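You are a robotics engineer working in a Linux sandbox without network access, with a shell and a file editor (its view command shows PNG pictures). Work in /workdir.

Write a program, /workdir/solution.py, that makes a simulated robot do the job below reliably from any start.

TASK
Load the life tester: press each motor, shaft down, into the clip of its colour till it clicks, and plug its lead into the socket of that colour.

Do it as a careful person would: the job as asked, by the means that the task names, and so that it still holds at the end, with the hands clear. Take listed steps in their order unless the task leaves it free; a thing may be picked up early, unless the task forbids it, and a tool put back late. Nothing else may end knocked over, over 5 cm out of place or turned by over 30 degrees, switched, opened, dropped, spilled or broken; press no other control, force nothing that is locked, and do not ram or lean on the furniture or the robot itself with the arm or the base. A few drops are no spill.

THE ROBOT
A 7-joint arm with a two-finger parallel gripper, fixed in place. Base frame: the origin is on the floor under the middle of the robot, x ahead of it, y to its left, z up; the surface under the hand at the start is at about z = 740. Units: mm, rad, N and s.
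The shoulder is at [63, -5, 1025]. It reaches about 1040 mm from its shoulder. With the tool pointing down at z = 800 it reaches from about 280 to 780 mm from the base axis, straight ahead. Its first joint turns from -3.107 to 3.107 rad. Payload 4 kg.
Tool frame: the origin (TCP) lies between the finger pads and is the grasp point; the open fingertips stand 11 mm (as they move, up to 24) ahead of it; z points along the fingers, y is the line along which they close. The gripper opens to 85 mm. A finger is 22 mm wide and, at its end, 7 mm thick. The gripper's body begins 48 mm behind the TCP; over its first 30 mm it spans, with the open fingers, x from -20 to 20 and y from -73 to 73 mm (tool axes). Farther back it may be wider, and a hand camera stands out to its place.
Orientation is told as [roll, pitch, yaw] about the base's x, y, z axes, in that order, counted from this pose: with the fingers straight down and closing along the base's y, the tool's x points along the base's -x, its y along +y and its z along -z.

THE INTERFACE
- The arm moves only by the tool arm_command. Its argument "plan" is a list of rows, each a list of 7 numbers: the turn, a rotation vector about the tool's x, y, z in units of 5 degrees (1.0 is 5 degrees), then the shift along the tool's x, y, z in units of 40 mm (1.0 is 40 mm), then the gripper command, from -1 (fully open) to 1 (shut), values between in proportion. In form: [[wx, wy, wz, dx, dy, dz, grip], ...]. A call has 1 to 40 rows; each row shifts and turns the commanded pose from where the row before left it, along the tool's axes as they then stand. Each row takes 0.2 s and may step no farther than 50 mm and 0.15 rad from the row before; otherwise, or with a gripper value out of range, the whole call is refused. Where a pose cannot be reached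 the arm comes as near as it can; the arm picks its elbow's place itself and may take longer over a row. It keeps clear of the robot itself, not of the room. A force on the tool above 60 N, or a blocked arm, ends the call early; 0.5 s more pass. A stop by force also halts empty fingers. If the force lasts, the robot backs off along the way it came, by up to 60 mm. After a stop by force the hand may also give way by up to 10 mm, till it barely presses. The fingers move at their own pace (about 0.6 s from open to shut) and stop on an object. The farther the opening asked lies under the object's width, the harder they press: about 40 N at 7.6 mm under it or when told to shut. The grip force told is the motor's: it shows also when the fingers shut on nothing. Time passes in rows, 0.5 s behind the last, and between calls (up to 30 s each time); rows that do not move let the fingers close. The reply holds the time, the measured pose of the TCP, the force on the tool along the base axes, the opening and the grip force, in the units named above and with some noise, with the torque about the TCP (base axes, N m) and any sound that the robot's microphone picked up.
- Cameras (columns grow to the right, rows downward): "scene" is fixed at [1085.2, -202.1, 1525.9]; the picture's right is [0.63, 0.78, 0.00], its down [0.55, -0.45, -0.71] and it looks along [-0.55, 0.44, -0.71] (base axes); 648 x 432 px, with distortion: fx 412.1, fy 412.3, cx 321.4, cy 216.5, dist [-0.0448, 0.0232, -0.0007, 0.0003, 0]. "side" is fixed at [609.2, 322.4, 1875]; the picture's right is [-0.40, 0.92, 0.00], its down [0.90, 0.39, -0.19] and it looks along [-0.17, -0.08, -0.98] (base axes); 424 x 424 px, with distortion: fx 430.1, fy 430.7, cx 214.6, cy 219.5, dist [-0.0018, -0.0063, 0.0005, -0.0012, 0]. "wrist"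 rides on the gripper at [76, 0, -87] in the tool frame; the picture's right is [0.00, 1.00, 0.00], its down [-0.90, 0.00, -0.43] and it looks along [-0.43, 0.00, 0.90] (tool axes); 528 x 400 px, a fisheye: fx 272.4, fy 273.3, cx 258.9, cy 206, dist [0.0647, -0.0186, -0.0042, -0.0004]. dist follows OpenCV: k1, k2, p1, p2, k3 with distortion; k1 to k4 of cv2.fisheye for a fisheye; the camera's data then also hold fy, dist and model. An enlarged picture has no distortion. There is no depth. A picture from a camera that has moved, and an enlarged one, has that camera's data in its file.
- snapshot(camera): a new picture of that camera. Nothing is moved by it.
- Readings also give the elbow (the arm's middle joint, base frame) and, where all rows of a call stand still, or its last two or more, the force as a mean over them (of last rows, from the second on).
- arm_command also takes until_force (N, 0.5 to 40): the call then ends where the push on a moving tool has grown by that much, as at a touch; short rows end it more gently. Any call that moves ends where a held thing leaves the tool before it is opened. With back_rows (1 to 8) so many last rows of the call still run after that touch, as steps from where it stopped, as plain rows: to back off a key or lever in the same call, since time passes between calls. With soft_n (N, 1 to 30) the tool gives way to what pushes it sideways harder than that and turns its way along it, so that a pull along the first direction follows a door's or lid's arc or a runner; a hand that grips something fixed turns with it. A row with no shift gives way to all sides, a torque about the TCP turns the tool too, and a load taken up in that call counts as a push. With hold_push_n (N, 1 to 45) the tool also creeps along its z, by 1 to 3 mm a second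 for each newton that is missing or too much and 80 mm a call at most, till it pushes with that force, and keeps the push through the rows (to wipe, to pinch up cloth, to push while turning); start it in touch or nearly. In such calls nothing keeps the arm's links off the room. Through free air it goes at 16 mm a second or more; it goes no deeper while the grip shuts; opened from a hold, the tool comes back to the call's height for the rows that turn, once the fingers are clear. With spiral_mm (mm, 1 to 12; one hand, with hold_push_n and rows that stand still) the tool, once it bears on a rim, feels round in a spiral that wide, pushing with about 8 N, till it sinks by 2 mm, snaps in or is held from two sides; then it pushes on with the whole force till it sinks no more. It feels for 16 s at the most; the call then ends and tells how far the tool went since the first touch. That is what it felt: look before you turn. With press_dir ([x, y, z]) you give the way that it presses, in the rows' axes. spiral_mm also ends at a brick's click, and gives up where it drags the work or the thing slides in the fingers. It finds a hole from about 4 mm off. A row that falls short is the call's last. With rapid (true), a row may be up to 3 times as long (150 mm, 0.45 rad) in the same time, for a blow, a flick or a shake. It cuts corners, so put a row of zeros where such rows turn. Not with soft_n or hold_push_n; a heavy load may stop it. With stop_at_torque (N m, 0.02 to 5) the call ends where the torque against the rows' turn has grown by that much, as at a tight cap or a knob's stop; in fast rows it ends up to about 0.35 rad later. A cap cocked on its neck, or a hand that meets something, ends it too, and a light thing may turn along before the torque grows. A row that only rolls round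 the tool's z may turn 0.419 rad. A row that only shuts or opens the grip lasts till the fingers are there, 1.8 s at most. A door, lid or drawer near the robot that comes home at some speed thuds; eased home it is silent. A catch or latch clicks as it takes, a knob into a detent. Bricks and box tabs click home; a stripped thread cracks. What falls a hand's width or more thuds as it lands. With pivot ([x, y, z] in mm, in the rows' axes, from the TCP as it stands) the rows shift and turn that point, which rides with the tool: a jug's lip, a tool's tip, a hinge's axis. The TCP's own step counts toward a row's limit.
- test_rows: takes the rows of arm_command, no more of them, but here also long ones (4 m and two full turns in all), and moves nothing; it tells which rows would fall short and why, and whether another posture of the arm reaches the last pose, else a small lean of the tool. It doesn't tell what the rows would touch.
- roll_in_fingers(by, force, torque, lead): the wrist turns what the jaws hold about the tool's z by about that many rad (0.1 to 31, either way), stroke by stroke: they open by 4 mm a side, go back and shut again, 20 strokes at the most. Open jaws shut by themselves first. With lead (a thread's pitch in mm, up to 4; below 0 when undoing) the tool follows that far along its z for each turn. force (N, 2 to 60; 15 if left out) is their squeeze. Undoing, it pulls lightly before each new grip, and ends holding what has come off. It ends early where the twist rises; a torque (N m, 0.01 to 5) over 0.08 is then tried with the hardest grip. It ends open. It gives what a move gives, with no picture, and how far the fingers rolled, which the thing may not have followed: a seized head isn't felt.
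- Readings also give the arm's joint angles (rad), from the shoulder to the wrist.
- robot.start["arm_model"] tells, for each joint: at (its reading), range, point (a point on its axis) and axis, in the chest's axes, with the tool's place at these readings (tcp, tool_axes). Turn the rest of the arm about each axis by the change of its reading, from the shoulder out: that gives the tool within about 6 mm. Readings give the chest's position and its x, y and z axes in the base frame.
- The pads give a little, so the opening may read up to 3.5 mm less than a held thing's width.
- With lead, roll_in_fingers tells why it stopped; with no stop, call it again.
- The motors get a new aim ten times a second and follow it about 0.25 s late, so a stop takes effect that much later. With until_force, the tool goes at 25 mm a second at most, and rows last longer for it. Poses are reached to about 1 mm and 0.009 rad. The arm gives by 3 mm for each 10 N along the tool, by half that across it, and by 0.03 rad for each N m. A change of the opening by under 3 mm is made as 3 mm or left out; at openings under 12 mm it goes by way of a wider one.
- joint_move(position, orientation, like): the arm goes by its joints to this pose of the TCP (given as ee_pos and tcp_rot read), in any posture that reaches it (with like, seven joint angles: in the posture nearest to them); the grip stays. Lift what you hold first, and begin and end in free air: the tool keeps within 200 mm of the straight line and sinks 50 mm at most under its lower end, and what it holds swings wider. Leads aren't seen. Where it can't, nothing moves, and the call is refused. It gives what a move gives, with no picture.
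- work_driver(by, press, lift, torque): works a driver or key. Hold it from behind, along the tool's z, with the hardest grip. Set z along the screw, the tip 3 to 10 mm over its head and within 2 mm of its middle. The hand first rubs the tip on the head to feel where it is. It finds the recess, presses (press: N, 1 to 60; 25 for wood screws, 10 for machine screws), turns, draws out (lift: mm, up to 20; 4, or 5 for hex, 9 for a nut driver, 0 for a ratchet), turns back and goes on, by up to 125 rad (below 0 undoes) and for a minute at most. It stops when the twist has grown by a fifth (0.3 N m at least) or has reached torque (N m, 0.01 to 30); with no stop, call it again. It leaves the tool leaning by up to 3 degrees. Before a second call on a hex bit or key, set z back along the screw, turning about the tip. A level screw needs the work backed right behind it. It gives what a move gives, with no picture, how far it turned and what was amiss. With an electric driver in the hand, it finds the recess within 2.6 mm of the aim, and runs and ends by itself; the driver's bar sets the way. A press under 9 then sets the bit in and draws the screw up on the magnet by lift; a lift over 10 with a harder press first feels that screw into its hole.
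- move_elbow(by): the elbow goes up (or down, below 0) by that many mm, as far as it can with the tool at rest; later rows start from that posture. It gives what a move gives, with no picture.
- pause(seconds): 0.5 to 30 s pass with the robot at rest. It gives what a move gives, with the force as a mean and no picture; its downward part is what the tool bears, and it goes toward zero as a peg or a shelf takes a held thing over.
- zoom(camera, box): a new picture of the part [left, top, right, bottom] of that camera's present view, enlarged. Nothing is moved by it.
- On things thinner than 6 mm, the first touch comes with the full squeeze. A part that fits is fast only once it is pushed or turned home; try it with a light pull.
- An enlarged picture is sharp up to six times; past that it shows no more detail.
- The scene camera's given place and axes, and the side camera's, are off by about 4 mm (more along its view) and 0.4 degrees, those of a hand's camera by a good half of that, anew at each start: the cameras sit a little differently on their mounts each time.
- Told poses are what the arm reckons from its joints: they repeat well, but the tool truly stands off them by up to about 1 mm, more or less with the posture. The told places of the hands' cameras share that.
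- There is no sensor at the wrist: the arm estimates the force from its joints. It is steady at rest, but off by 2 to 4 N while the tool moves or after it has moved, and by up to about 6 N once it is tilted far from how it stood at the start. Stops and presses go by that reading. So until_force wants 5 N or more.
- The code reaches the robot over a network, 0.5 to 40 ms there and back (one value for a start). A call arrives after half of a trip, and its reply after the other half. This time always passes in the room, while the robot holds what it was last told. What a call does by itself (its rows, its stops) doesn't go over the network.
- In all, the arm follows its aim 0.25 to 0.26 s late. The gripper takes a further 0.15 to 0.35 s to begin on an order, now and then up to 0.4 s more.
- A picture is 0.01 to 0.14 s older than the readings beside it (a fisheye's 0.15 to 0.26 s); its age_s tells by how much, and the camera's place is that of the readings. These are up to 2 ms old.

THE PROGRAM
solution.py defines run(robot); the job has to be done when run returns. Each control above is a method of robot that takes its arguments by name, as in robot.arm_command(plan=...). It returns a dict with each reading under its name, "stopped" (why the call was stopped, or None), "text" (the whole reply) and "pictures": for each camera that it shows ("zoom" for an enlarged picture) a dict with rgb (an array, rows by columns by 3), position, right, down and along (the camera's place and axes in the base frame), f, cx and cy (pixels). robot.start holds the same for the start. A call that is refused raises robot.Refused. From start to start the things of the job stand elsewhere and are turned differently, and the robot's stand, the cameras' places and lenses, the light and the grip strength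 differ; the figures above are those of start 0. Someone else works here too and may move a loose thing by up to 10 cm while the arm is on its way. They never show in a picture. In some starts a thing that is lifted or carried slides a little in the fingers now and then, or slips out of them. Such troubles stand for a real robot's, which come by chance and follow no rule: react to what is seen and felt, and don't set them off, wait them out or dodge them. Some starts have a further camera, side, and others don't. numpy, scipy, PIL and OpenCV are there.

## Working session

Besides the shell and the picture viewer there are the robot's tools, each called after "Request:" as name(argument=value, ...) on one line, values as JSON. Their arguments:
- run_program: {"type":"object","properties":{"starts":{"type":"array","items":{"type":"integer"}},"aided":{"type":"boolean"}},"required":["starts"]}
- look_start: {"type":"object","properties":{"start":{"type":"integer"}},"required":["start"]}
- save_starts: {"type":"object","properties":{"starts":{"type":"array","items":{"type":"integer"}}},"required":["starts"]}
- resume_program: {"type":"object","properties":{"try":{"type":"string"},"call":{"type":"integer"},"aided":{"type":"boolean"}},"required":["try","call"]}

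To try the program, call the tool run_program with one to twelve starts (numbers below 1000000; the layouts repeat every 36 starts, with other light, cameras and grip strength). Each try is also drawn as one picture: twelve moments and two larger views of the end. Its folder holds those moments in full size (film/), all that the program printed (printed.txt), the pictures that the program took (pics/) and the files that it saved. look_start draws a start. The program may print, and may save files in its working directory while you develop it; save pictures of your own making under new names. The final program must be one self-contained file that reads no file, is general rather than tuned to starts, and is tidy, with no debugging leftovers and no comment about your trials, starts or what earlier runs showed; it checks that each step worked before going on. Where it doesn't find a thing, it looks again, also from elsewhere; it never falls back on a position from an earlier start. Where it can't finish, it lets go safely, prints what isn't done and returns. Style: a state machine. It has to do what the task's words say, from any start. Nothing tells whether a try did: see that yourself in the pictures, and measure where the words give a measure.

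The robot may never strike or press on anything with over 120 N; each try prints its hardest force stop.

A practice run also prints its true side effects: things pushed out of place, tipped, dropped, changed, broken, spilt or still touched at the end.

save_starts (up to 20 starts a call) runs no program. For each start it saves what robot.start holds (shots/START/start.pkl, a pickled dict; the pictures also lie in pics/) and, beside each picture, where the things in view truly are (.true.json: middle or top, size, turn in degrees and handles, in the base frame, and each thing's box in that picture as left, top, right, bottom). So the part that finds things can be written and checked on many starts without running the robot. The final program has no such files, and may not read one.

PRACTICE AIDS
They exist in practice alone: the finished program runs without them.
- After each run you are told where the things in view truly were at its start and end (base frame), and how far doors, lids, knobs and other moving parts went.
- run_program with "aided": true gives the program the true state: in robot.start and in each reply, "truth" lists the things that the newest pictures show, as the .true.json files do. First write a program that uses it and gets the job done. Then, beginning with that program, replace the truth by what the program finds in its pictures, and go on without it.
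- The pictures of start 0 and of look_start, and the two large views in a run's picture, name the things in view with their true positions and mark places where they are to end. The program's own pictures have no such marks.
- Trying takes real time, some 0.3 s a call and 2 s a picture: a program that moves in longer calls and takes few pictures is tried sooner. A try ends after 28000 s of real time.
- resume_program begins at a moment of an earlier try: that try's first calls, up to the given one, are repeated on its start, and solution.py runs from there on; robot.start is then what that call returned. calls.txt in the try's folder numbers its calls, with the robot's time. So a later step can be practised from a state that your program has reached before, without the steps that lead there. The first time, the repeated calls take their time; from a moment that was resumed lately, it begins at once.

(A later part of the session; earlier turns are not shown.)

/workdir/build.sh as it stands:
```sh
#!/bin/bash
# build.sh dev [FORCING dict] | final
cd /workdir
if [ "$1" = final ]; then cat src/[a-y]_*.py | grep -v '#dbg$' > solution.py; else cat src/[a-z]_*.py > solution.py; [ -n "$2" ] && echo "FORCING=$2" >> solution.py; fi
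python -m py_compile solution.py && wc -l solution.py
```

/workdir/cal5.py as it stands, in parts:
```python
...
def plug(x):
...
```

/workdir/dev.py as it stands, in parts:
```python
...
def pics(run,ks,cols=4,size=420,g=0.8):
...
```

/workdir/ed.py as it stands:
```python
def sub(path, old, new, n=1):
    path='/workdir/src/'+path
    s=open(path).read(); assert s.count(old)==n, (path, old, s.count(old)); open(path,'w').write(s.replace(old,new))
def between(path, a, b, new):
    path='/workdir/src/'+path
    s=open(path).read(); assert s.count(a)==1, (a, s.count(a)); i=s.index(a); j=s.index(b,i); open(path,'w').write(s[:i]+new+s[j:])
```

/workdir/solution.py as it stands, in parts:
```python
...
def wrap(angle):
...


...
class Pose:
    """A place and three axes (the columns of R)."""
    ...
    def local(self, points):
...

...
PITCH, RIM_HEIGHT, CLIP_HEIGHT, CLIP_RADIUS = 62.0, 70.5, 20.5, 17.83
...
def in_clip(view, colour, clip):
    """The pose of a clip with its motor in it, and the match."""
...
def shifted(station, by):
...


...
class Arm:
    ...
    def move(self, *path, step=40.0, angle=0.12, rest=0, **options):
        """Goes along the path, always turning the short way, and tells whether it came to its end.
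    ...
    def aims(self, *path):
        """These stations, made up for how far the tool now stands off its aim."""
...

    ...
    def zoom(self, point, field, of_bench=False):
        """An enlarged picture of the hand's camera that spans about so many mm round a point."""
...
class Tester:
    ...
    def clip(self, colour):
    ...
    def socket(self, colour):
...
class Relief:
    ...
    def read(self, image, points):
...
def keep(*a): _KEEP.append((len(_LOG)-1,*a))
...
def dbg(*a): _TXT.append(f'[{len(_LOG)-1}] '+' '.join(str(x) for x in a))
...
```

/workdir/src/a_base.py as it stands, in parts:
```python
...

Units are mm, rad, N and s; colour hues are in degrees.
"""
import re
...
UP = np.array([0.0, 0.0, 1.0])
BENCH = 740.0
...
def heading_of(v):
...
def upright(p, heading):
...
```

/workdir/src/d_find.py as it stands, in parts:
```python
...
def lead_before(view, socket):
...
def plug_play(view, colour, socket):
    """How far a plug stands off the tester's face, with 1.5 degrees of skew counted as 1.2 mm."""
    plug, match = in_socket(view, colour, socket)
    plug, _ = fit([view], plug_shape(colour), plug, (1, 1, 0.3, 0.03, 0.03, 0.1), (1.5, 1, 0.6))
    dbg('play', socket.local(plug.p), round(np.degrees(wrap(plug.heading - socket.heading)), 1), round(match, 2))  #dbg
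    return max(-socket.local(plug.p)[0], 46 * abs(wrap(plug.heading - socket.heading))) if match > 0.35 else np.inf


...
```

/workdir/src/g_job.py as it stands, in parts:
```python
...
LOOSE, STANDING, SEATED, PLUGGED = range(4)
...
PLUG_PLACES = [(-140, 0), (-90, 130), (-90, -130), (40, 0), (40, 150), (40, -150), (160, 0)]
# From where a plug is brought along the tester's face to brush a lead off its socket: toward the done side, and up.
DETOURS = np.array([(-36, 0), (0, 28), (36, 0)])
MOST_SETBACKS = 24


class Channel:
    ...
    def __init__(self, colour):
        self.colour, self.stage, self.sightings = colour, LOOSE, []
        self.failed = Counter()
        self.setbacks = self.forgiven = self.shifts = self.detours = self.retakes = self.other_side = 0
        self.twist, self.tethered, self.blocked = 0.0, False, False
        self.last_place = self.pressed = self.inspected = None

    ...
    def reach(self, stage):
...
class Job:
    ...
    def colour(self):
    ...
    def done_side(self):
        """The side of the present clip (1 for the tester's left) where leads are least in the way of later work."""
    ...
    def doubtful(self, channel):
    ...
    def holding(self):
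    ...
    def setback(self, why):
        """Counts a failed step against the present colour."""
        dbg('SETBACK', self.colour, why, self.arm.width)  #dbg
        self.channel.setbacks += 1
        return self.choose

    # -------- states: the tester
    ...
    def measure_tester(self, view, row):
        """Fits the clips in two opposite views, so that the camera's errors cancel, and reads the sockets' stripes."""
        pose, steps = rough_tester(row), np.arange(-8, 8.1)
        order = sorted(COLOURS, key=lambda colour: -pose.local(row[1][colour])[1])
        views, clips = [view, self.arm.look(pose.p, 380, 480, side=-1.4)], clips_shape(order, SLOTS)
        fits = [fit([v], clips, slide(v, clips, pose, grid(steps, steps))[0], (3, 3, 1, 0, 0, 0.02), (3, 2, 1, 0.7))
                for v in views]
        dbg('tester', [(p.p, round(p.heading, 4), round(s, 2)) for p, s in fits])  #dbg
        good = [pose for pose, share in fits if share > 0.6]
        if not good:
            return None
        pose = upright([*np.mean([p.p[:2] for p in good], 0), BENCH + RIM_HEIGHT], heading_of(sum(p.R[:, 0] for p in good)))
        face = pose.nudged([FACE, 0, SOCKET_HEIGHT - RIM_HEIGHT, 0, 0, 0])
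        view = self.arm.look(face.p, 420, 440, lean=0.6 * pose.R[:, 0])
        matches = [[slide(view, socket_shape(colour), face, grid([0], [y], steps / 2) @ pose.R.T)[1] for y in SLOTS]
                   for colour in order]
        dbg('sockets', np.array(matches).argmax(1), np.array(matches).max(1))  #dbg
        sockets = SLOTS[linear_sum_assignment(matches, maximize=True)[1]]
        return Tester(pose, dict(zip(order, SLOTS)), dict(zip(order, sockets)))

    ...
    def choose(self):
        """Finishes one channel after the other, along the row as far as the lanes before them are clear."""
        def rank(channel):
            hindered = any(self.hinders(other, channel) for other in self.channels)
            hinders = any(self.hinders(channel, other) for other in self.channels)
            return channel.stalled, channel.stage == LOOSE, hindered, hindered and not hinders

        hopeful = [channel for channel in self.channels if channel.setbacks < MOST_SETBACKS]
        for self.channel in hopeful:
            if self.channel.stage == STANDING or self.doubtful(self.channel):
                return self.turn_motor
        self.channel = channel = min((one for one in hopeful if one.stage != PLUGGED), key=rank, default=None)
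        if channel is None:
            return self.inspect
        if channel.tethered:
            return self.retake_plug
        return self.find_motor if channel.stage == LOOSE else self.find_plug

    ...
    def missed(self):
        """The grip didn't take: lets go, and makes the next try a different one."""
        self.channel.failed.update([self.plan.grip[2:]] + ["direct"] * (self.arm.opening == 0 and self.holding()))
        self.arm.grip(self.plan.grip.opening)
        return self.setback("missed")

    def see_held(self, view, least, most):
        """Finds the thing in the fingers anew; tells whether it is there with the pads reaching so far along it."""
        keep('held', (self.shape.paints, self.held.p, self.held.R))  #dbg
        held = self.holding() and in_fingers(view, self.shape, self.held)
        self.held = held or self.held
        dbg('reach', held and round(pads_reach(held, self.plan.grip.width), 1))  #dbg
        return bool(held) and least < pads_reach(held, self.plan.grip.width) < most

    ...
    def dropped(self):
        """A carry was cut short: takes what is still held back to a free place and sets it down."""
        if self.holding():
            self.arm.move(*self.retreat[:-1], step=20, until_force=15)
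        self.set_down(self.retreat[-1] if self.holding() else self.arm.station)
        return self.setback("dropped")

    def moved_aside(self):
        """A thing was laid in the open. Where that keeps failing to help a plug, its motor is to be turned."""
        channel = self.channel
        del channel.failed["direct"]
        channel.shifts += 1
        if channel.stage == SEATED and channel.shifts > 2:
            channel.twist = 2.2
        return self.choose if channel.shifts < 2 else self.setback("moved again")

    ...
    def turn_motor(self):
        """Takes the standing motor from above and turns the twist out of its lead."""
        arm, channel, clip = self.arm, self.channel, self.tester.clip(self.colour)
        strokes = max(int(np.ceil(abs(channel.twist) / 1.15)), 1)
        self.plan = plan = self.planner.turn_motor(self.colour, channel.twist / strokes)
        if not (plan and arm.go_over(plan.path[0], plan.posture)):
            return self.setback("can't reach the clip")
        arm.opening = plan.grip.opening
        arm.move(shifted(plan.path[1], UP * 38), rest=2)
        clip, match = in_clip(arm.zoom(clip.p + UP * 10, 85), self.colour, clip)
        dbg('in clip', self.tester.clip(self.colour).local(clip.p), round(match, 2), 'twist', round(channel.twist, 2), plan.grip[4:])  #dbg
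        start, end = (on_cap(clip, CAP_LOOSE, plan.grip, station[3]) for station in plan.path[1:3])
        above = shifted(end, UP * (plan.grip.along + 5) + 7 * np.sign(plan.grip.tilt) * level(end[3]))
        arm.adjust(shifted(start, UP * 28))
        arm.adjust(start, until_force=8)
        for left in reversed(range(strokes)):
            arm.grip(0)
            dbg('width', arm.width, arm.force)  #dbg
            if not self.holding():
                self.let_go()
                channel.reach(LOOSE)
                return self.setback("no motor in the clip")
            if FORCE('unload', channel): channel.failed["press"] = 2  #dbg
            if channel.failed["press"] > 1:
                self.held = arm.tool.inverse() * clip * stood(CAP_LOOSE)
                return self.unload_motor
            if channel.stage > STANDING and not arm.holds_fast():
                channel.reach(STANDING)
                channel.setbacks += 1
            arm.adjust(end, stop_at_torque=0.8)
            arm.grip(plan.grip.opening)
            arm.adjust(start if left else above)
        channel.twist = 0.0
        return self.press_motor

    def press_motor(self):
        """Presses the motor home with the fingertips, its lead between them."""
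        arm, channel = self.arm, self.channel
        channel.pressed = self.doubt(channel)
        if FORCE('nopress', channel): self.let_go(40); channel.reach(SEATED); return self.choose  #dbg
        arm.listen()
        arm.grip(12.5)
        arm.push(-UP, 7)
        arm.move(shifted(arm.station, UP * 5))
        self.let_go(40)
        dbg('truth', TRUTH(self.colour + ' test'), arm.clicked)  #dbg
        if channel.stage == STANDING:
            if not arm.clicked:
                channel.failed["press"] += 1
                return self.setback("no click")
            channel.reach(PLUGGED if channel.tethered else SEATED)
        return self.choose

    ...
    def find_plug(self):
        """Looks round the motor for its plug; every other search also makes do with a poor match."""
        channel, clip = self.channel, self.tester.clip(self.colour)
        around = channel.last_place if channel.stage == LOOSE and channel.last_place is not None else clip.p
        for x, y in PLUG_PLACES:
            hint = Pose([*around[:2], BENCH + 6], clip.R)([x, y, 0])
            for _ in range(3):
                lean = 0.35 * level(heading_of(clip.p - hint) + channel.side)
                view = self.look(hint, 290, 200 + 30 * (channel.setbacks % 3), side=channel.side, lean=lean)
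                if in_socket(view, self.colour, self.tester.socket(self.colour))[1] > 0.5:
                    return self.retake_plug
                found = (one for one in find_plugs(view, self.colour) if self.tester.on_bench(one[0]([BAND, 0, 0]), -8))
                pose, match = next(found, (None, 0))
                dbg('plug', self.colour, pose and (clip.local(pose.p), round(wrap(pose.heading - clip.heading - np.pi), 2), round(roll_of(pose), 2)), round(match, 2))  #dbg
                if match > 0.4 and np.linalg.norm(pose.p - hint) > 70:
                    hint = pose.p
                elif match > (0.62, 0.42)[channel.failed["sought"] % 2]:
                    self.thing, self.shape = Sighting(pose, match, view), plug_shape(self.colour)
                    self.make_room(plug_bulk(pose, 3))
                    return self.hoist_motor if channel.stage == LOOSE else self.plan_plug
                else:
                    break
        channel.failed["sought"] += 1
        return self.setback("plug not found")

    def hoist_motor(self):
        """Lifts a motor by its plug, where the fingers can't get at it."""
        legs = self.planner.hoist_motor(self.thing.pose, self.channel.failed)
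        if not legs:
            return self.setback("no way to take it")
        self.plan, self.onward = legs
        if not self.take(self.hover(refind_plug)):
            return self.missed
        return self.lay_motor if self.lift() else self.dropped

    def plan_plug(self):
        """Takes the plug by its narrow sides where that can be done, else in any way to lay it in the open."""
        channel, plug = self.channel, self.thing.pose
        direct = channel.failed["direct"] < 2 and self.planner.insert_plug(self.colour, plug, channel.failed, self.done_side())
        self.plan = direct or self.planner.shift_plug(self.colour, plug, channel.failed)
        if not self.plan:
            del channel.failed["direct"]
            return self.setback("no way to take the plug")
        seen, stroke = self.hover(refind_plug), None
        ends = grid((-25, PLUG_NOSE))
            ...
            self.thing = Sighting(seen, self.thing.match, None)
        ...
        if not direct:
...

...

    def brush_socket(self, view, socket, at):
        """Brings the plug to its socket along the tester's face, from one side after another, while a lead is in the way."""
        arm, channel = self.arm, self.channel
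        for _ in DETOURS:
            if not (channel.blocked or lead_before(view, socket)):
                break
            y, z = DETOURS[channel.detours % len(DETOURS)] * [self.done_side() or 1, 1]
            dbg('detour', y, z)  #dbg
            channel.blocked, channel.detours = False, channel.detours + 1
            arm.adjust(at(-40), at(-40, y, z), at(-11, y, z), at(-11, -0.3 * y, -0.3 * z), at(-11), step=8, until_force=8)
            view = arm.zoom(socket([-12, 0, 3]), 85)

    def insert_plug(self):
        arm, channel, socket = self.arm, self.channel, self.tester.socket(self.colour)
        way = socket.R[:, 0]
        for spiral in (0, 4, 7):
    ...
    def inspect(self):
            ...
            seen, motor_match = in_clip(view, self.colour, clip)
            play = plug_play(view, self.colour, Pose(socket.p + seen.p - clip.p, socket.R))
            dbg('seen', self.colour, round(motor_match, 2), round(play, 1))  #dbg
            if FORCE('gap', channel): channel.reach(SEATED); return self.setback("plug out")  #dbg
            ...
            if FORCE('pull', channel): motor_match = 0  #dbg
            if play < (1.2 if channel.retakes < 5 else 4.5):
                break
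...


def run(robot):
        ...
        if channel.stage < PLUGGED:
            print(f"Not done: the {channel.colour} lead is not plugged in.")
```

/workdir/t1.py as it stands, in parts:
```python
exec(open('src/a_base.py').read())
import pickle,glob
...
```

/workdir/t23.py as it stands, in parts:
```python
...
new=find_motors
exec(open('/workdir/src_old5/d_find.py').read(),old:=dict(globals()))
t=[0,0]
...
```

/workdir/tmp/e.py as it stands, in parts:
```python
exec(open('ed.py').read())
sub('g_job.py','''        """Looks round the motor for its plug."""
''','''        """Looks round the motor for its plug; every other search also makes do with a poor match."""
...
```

View /workdir/tmp/a.png

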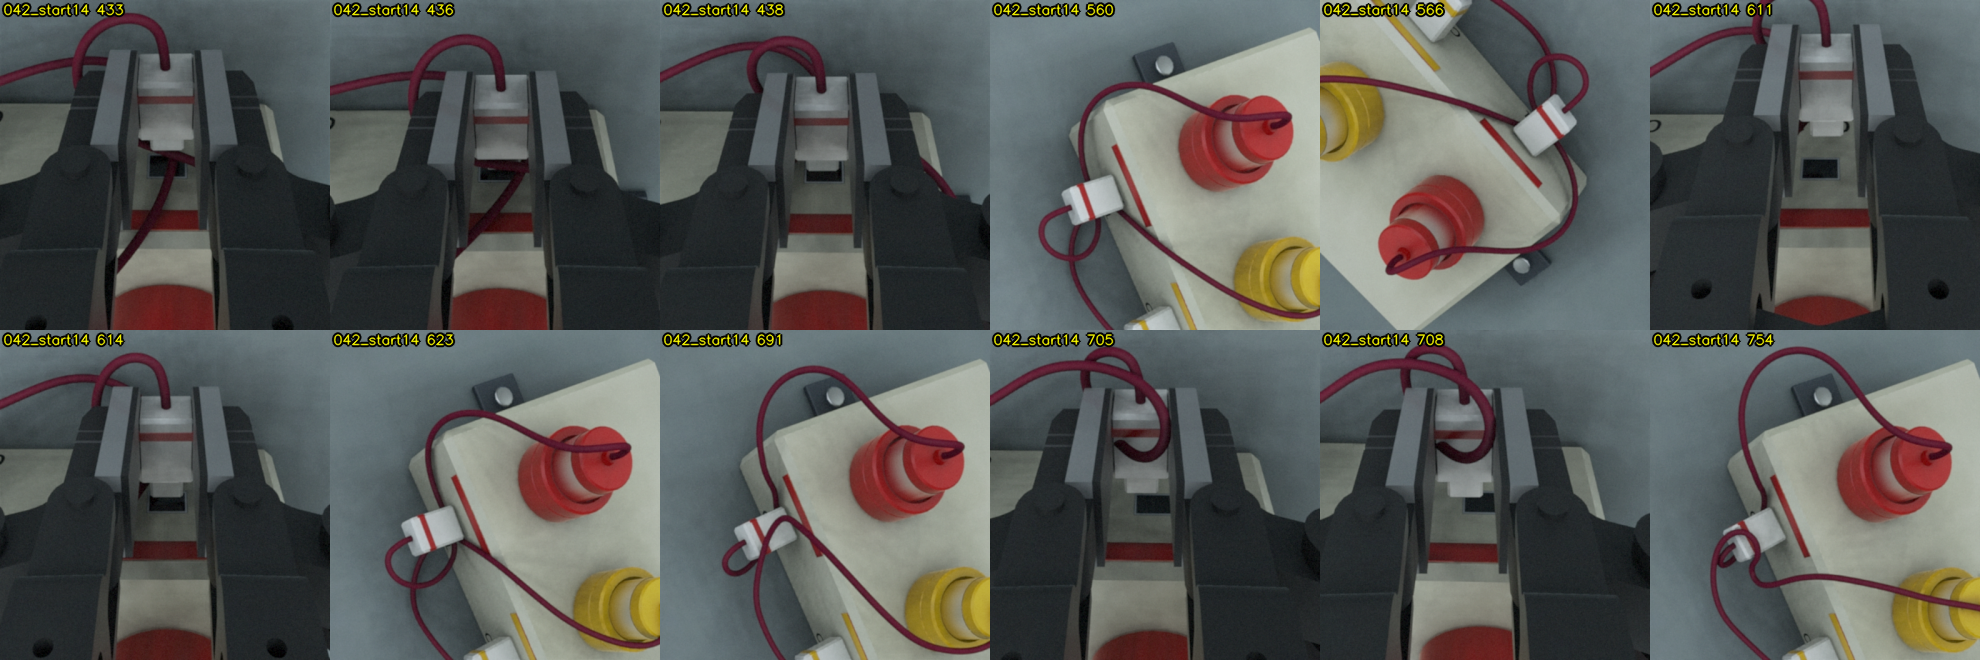

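```bash
cd /workdir && python - <<'E'
exec(open('ed.py').read())
sub('g_job.py','''# From where a plug is brought along the tester's face to brush a lead off its socket: toward the done side, and up.
DETOURS = np.array([(-36, 0), (0, 28), (36, 0)])
MOST_SETBACKS = 24
''','''# Strokes of a plug along the tester's face that brush a lead off its socket: from and to, toward the done side and up.
STROKES = np.array([[(-36, 0), (27, 0)], [(0, 28), (0, -16)], [(36, 0), (-27, 0)]])
MOST_SETBACKS = 24
FLUSH = 1.2
''')
between('g_job.py','    def brush_socket(self','    def insert_plug(self):','''    def brush_socket(self, view, socket, at):
        """Sweeps the plug along the tester's face, from one side after another, while a lead is in the way."""
        arm, channel = self.arm, self.channel
        for _ in STROKES:
            if not (channel.blocked or lead_before(view, socket)):
                break
            first, last = STROKES[channel.brushings % len(STROKES)] * [self.done_side() or 1, 1]
            dbg('detour', first)  #dbg
            channel.blocked, channel.brushings = False, channel.brushings + 1
            sweep = arm.aims(at(-40), at(-40, *first), at(-9.7, *first), at(-9.7, *last), at(-11, *last), at(-11))
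            if not arm.move(*sweep, step=8, rest=1, until_force=8):
                arm.move(shifted(arm.station, -3 * socket.R[:, 0]), sweep[-1], step=8, rest=1)
            view = arm.zoom(socket([-12, 0, 3]), 85)

''')
sub('g_job.py','self.detours = self.retakes','self.brushings = self.retakes')
sub('g_job.py','self.twist, self.tethered, self.blocked = 0.0, False, False','self.twist, self.play, self.tethered, self.blocked = 0.0, 0.0, False, False')
sub('g_job.py','''            play = plug_play(view, self.colour, Pose(socket.p + seen.p - clip.p, socket.R))
            dbg('seen', self.colour, round(motor_match, 2), round(play, 1))  #dbg''','''            channel.play = plug_play(view, self.colour, Pose(socket.p + seen.p - clip.p, socket.R))
            dbg('seen', self.colour, round(motor_match, 2), round(channel.play, 1))  #dbg''')
sub('g_job.py','if play < (1.2 if channel.retakes < 5 else 4.5):','if channel.play < (FLUSH if channel.retakes < 5 else 4.5):')
sub('g_job.py','''            print(f"Not done: the {channel.colour} lead is not plugged in.")''','''            print(f"Not done: the {channel.colour} lead is not plugged in.")
        elif channel.play >= FLUSH:
            print(f"The {channel.colour} plug is in its socket, but doesn't sit flush.")''')
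sub('g_job.py','''        for self.channel in hopeful:
            if self.channel.stage == STANDING or self.doubtful(self.channel):
                return self.turn_motor
''','''        self.channel = next((one for one in hopeful if one.stage == STANDING or self.doubtful(one)), None)
        if self.channel:
            return self.turn_motor
''')
sub('d_find.py','''    """How far a plug stands off the tester's face, with 1.5 degrees of skew counted as 1.2 mm."""''','''    """How far a plug is from sitting flush: its gap to the tester's face, or its skew with 0.8 mm to the degree."""''')
sub('d_find.py','''    return max(-socket.local(plug.p)[0], 46 * abs(wrap(plug.heading - socket.heading))) if match > 0.35 else np.inf''','''    skew = np.degrees(abs(wrap(plug.heading - socket.heading)))
    return max(-socket.local(plug.p)[0], 0.8 * skew) if match > 0.35 else np.inf''')
E
./build.sh final; python -m pyflakes solution.py 2>&1 | head; python - <<'E'
import ast,re
src=open('/workdir/solution.py').read(); t=ast.parse(src)
names=set()
for n in ast.walk(t):
    if isinstance(n,(ast.FunctionDef,ast.ClassDef)): names.add(n.name)
    if isinstance(n,ast.Name) and isinstance(n.ctx,ast.Store): names.add(n.id)
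    if isinstance(n,ast.Attribute) and isinstance(n.ctx,ast.Store): names.add(n.attr)
    if isinstance(n,ast.alias): names.add(n.asname or n.name)
print('used once:',[x for x in names if len(re.findall(r'\b'+x+r'\b',src))<2])
for f in ast.walk(t):
    if isinstance(f,ast.FunctionDef):
        st={n.id for n in ast.walk(f) if isinstance(n,ast.Name) and isinstance(n.ctx,ast.Store)}|{a.arg for a in f.args.args}
        ld={n.id for n in ast.walk(f) if isinstance(n,ast.Name) and isinstance(n.ctx,ast.Load)}
        u=st-ld-{'_','self'}
        if u: print(f.name,u)
at={n.attr for n in ast.walk(t) if isinstance(n,ast.Attribute) and isinstance(n.ctx,ast.Store)}-{n.attr for n in ast.walk(t) if isinstance(n,ast.Attribute) and isinstance(n.ctx,ast.Load)}
print('attrs never read',at, 'longest',max(map(len,src.split('\n'))), [w for w in ('dbg','FORCE','TRUTH','keep(','truth','open(') if w in src])
E
./build.sh dev
```

```text
1917 solution.py
python3.13: No module named pyflakes
used once: ['__call__', '__mul__', 'run']
setback {'why'}
turn_motor {'match'}
attrs never read set() longest 137 []
1997 solution.py
```

Request:
run_program(starts=[14,25], aided=true)

```text
start 14: the program ran to its end; ended at 1748 s after 754 calls; force stops 0; side effects: none; picture: runs/043_start14/film.png
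truly, at the start (base frame, mm): motor lead middle [555.0, 102.0, 747.0]; red test motor middle [471.0, 133.0, 752.0], turned 102.0 degrees; red-banded plug middle [637.0, 129.0, 746.0], turned -93.0 degrees; motor lead middle [458.0, -320.0, 744.0]; yellow test motor middle [431.0, -215.0, 752.0], turned -70.0 degrees; yellow-banded plug middle [531.0, -409.0, 746.0], turned -79.0 degrees; motor lead middle [522.0, 81.0, 746.0]; green test motor middle [461.0, 77.0, 752.0], turned 36.0 degrees; green-banded plug middle [637.0, 67.0, 746.0], turned -73.0 degrees; motor lead middle [515.0, -563.0, 749.0]; blue test motor middle [459.0, -569.0, 752.0], turned -47.0 degrees; blue-banded plug middle [636.0, -562.0, 746.0], turned -83.0 degrees; motor lead middle [522.0, 217.0, 746.0]; orange test motor middle [462.0, 197.0, 752.0], turned 32.0 degrees; orange-banded plug middle [637.0, 192.0, 746.0], turned -113.0 degrees; motor lead middle [719.0, -452.0, 743.0]
truly, at the end (base frame, mm): motor lead middle [560.0, -40.0, 796.0]; red test motor middle [600.0, -45.0, 810.0], turned -14.0 degrees; red-banded plug middle [552.0, -46.0, 768.0], turned -87.0 degrees; motor lead middle [559.0, -72.0, 783.0]; yellow test motor middle [600.0, -107.0, 810.0], turned -15.0 degrees; yellow-banded plug middle [553.0, -107.0, 767.0], turned -90.0 degrees; motor lead middle [561.0, -177.0, 799.0]; green test motor middle [600.0, -169.0, 810.0], turned 14.0 degrees; green-banded plug middle [553.0, -169.0, 767.0], turned 90.0 degrees; motor lead middle [564.0, -222.0, 792.0]; blue test motor middle [600.0, -231.0, 810.0], turned -20.0 degrees; blue-banded plug middle [553.0, -231.0, 767.0], turned 91.0 degrees; motor lead middle [554.0, -304.0, 809.0]; orange test motor middle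 [600.0, -293.0, 810.0], turned 13.0 degrees; orange-banded plug middle [553.0, -293.0, 767.0], turned -90.0 degrees; motor lead middle [555.0, -373.0, 801.0]
The red plug is in its socket, but doesn't sit flush.
calls 755 setbacks ['blue missed 27.2', 'yellow plug out 26.9', 'yellow plug out 26.9', 'red plug out 26.9', 'red plug out 26.9', 'red plug out 26.9', 'red plug out 26.9', 'red plug out 26.9']

start 25: the program ran to its end; ended at 1153 s after 468 calls; force stops 0; side effects: none; picture: runs/043_start25/film.png
truly, at the start (base frame, mm): motor lead middle [518.0, 177.0, 743.0]; red test motor middle [462.0, 187.0, 752.0], turned 30.0 degrees; red-banded plug middle [637.0, 176.0, 746.0], turned -64.0 degrees; motor lead middle [603.0, -482.0, 748.0]; yellow test motor middle [647.0, -456.0, 752.0], turned -132.0 degrees; yellow-banded plug middle [591.0, -429.0, 746.0], turned -78.0 degrees; motor lead middle [498.0, 204.0, 746.0]; green test motor middle [562.0, 290.0, 752.0], turned 69.0 degrees; green-banded plug middle [496.0, 105.0, 746.0], turned -88.0 degrees; motor lead middle [521.0, -510.0, 744.0]; blue test motor middle [468.0, -518.0, 752.0], turned 13.0 degrees; blue-banded plug middle [637.0, -509.0, 746.0], turned -112.0 degrees; motor lead middle [514.0, 252.0, 745.0]; orange test motor middle [456.0, 243.0, 752.0], turned 76.0 degrees; orange-banded plug middle [637.0, 239.0, 746.0], turned -89.0 degrees; motor lead middle [682.0, -432.0, 745.0]
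truly, at the end (base frame, mm): motor lead middle [561.0, -29.0, 798.0]; red test motor middle [600.0, 5.0, 810.0], turned 6.0 degrees; red-banded plug middle [553.0, 5.0, 767.0], turned 90.0 degrees; motor lead middle [544.0, -77.0, 805.0]; yellow test motor middle [600.0, -57.0, 810.0], turned -16.0 degrees; yellow-banded plug middle [553.0, -57.0, 767.0], turned -90.0 degrees; motor lead middle [549.0, -104.0, 792.0]; green test motor middle [600.0, -119.0, 810.0], turned 6.0 degrees; green-banded plug middle [553.0, -119.0, 767.0], turned -90.0 degrees; motor lead middle [551.0, -196.0, 793.0]; blue test motor middle [600.0, -181.0, 810.0], turned -5.0 degrees; blue-banded plug middle [553.0, -181.0, 767.0], turned 90.0 degrees; motor lead middle [541.0, -258.0, 822.0]; orange test motor middle [600.0, -243.0, 810.0], turned 34.0 degrees; orange-banded plug middle [553.0, -243.0, 767.0], turned -90.0 degrees; motor lead middle [546.0, -330.0, 794.0]
calls 469 setbacks []
```

```bash
cd /workdir && grep "detour\|SETBACK\|play\|heard: pop\|> retake\|insert socket" runs/043_start14/log.txt | cut -c1-60 | awk '!/play/ || (++n%3==1)' | tr '\n' ';' | cut -c1-2600; python - <<'E'
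exec(open('dev.py').read())
import re
T=open('runs/043_start14/log.txt').read()
ks=[]
for m in re.finditer(r'\[(\d+)\] detour',T): ks+= [int(m[1])-1,int(m[1])+1]
ks+=[int(m[1]) for m in re.finditer(r'\[(\d+)\] SETBACK \w+ plug out',T)]
pics('043_start14',sorted(set(ks))[:24],cols=7,size=280,g=0.7)
E
```

```text
[94] insert socket [-1.3  0.3 -0.4] 0.98 lead False;[156] insert socket [-0.8  0.2 -0.4] 0.99 lead False;[218] insert socket [-0.5  0.2 -0.5] 0.98 lead False;[297] SETBACK blue missed 27.2;[311] insert socket [-0.6  0.1 -0.6] 0.83 lead True;[312] detour [36.  0.];[314] detour [-0. 28.];[399] insert socket [ 0.   0.3 -0.3] 0.93 lead False;[461] insert socket [-0.6  0.6 -0.2] 0.6 lead True;[462] detour [-36   0];[464] detour [ 0 28];[466] detour [36  0];[477] play [-0.3 -0.3  0. ] -0.0 0.69;[486] play [-0.5 -0.1  0. ] -0.2 0.76;[495] play [-0.9  0.2 -0. ] -3.9 0.67;[495] SETBACK yellow plug out 26.9;[495] > retake_plug;[532] play [-1.6  0.1 -0. ] -0.2 0.76;[532] SETBACK yellow plug out 26.9;[532] > retake_plug;[539]   ! heard: pop;[540] insert socket [-0.3  0.2 -0.5] 0.91 lead False;[541] detour [-36   0];[561] play [-1.8 -0.5 -0. ] 5.1 0.56;[564] SETBACK red plug out 26.9;[564] > retake_plug;[598] play [-2.1 -0.4  0. ] 4.2 0.65;[601] SETBACK red plug out 26.9;[601] > retake_plug;[608]   ! heard: pop;[609] insert socket [-0.2  0.3 -0.4] 0.88 lead True;[610] detour [-36   0];[626] play [-2.3 -0.3 -0. ] 2.3 0.74;[629] SETBACK red plug out 26.9;[659] > retake_plug;[694] play [-1.4 -0.3  0. ] 3.6 0.66;[697] SETBACK red plug out 26.9;[697] > retake_plug;[704]   ! heard: pop;[705] insert socket [-0.3  0.1 -0.3] 0.65 lead True;[706] detour [ 0 28];[720] play [-2.  -0.2  0. ] 3.0 0.71;[723] SETBACK red plug out 26.9;[723] > retake_plug;
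```

View /workdir/tmp/a.png

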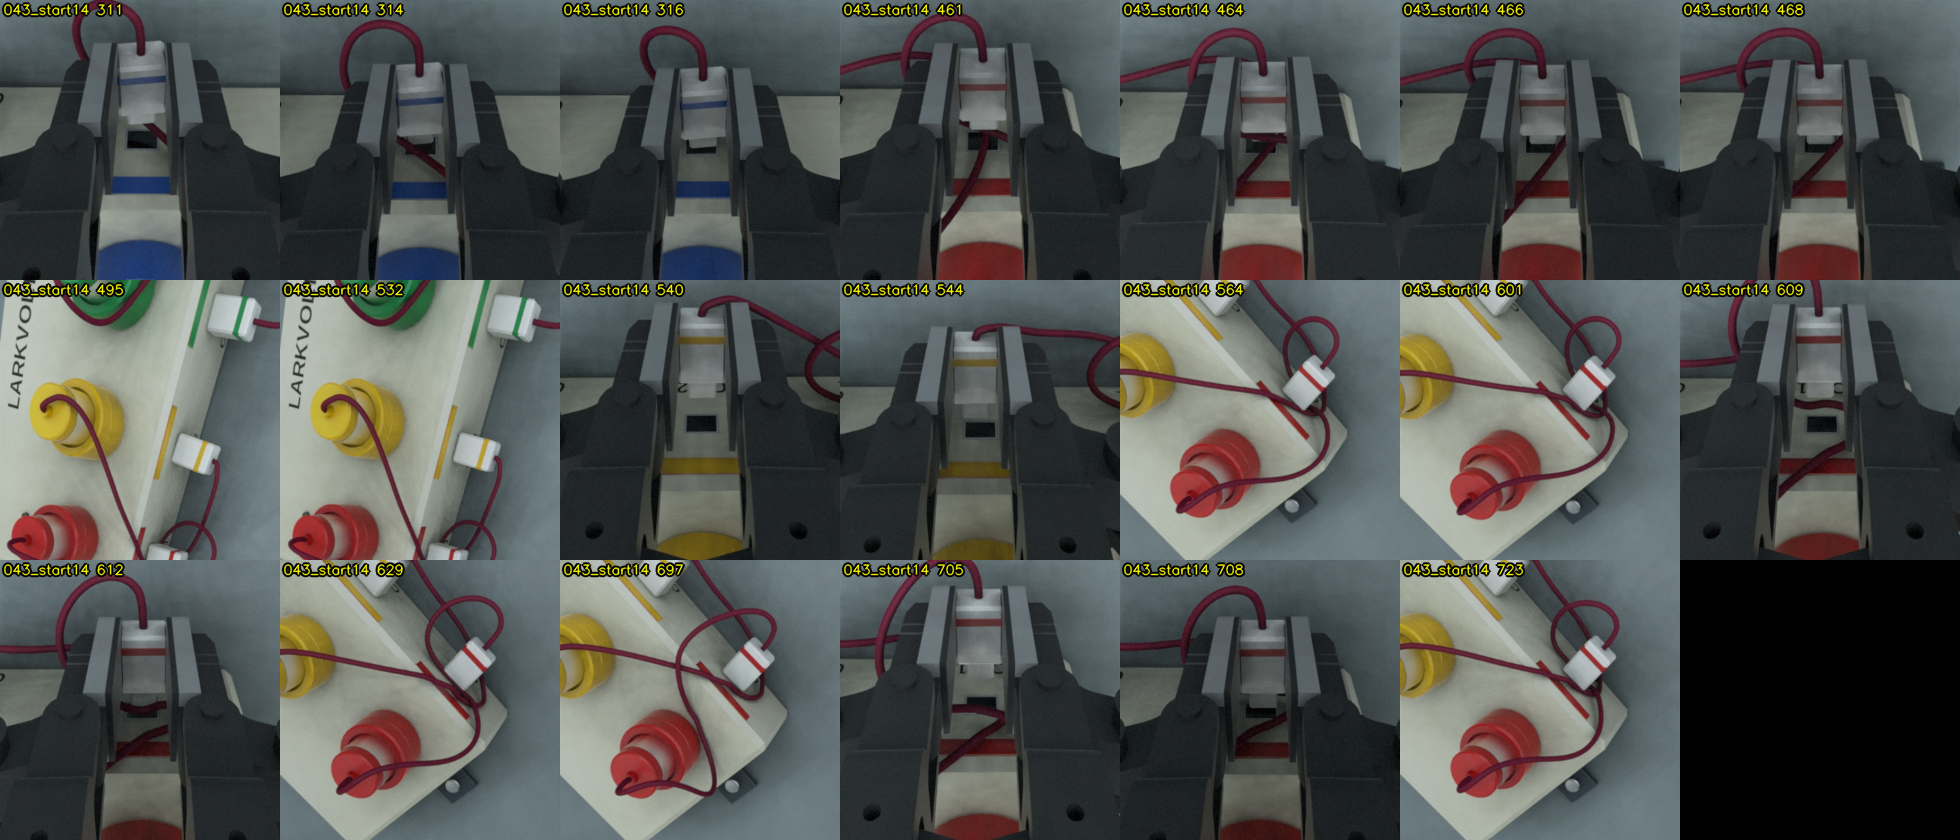

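```bash
cd /workdir && python - <<'E'
exec(open('ed.py').read())
sub('g_job.py','channel.retakes < 5','channel.retakes < 3')
sub('g_job.py','''        """Counts a failed step against the present colour."""
''','''        """Reports a failed step and counts it against the present colour."""
        print(f"{self.colour.capitalize()}: {why}.")
''')
sub('g_job.py','self.setback("missed")','self.setback("the grip didn\'t take")')
sub('g_job.py','self.setback("dropped")','self.setback("the carry was given up" if held else "it slipped out of the fingers")')
sub('g_job.py','''        if self.holding():
            self.arm.move(*self.retreat[:-1], step=20, until_force=15)
''','''        held = self.holding()
        if held:
            self.arm.move(*self.retreat[:-1], step=20, until_force=15)
''')
sub('g_job.py','self.setback("moved again")','self.setback("it had to be moved aside again")')
sub('g_job.py','''        self.channel.setbacks += 1
        dbg('SETBACK', self.colour, 'not found')  #dbg
''','''        self.setback("the motor isn't to be seen")
''')
sub('g_job.py','''                channel.reach(STANDING)
                channel.setbacks += 1
''','''                channel.reach(STANDING)
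                self.setback("the motor has come loose")
''')
sub('g_job.py','self.setback("can\'t reach the clip")','self.setback("the clip is out of reach")')
sub('g_job.py','self.setback("no motor in the clip")','self.setback("there is no motor in the clip")')
sub('g_job.py','''                channel.failed["press"] += 1
                return self.setback("no click")''','''                channel.failed["press"] += 1
                return self.setback("the motor didn't click")''')
sub('g_job.py','self.setback("no click")','self.setback("the plug didn\'t click")')
sub('g_job.py','self.setback("plug not found")','self.setback("the plug isn\'t to be seen")')
sub('g_job.py','self.setback("no way to take it")','self.setback("there is no way to take the motor")')
sub('g_job.py','self.setback("no way to take the plug")','self.setback("there is no way to take the plug")',2)
sub('g_job.py','''        else:
            channel.reach(SEATED)
            return self.setback("plug out")''','''        else:
            channel.reach(SEATED)
            return self.setback("the plug isn't flush in its socket")''')
sub('g_job.py','clip, match = in_clip(arm.zoom(clip.p + UP * 10, 85)','clip, _ = in_clip(arm.zoom(clip.p + UP * 10, 85)')
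sub('g_job.py',"self.tester.clip(self.colour).local(clip.p), round(match, 2), 'twist'","self.tester.clip(self.colour).local(clip.p), round(_, 2), 'twist'")
sub('g_job.py','''        good = [pose for pose, share in fits if share > 0.6]
        if not good:
            return None
        pose = upright([*np.mean([p.p[:2] for p in good], 0), BENCH + RIM_HEIGHT], heading_of(sum(p.R[:, 0] for p in good)))
''','''        good = [pose for pose, share in fits if share > 0.6]
        if not good:
            return None
        middle = np.mean([one.p[:2] for one in good], 0)
        pose = upright([*middle, BENCH + RIM_HEIGHT], heading_of(sum(one.R[:, 0] for one in good)))
''')
sub('a_base.py','''Units are mm, rad, N and s; colour hues are in degrees.
''','''The hand's camera finds things by fitting their outlines. A state machine (Job) then works through the
colours: it stands the motor in its clip, presses it till it clicks, pushes the plug home and inspects all.
Units are mm, rad, N and s; colour hues are in degrees.
''')
E
./build.sh final && cp solution.py final_v1.py && rm -rf src_old9 && cp -r src src_old9 && grep -n "dbg\|FORCE\|keep(\|truth" solution.py; awk 'length>130' solution.py | wc -l; grep -n "^$" solution.py | awk -F: 'NR>2 && $1==p+1 && p==pp+1 {print "3 blank at",$1} {pp=p;p=$1}'
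```

```text
1922 solution.py
3
```

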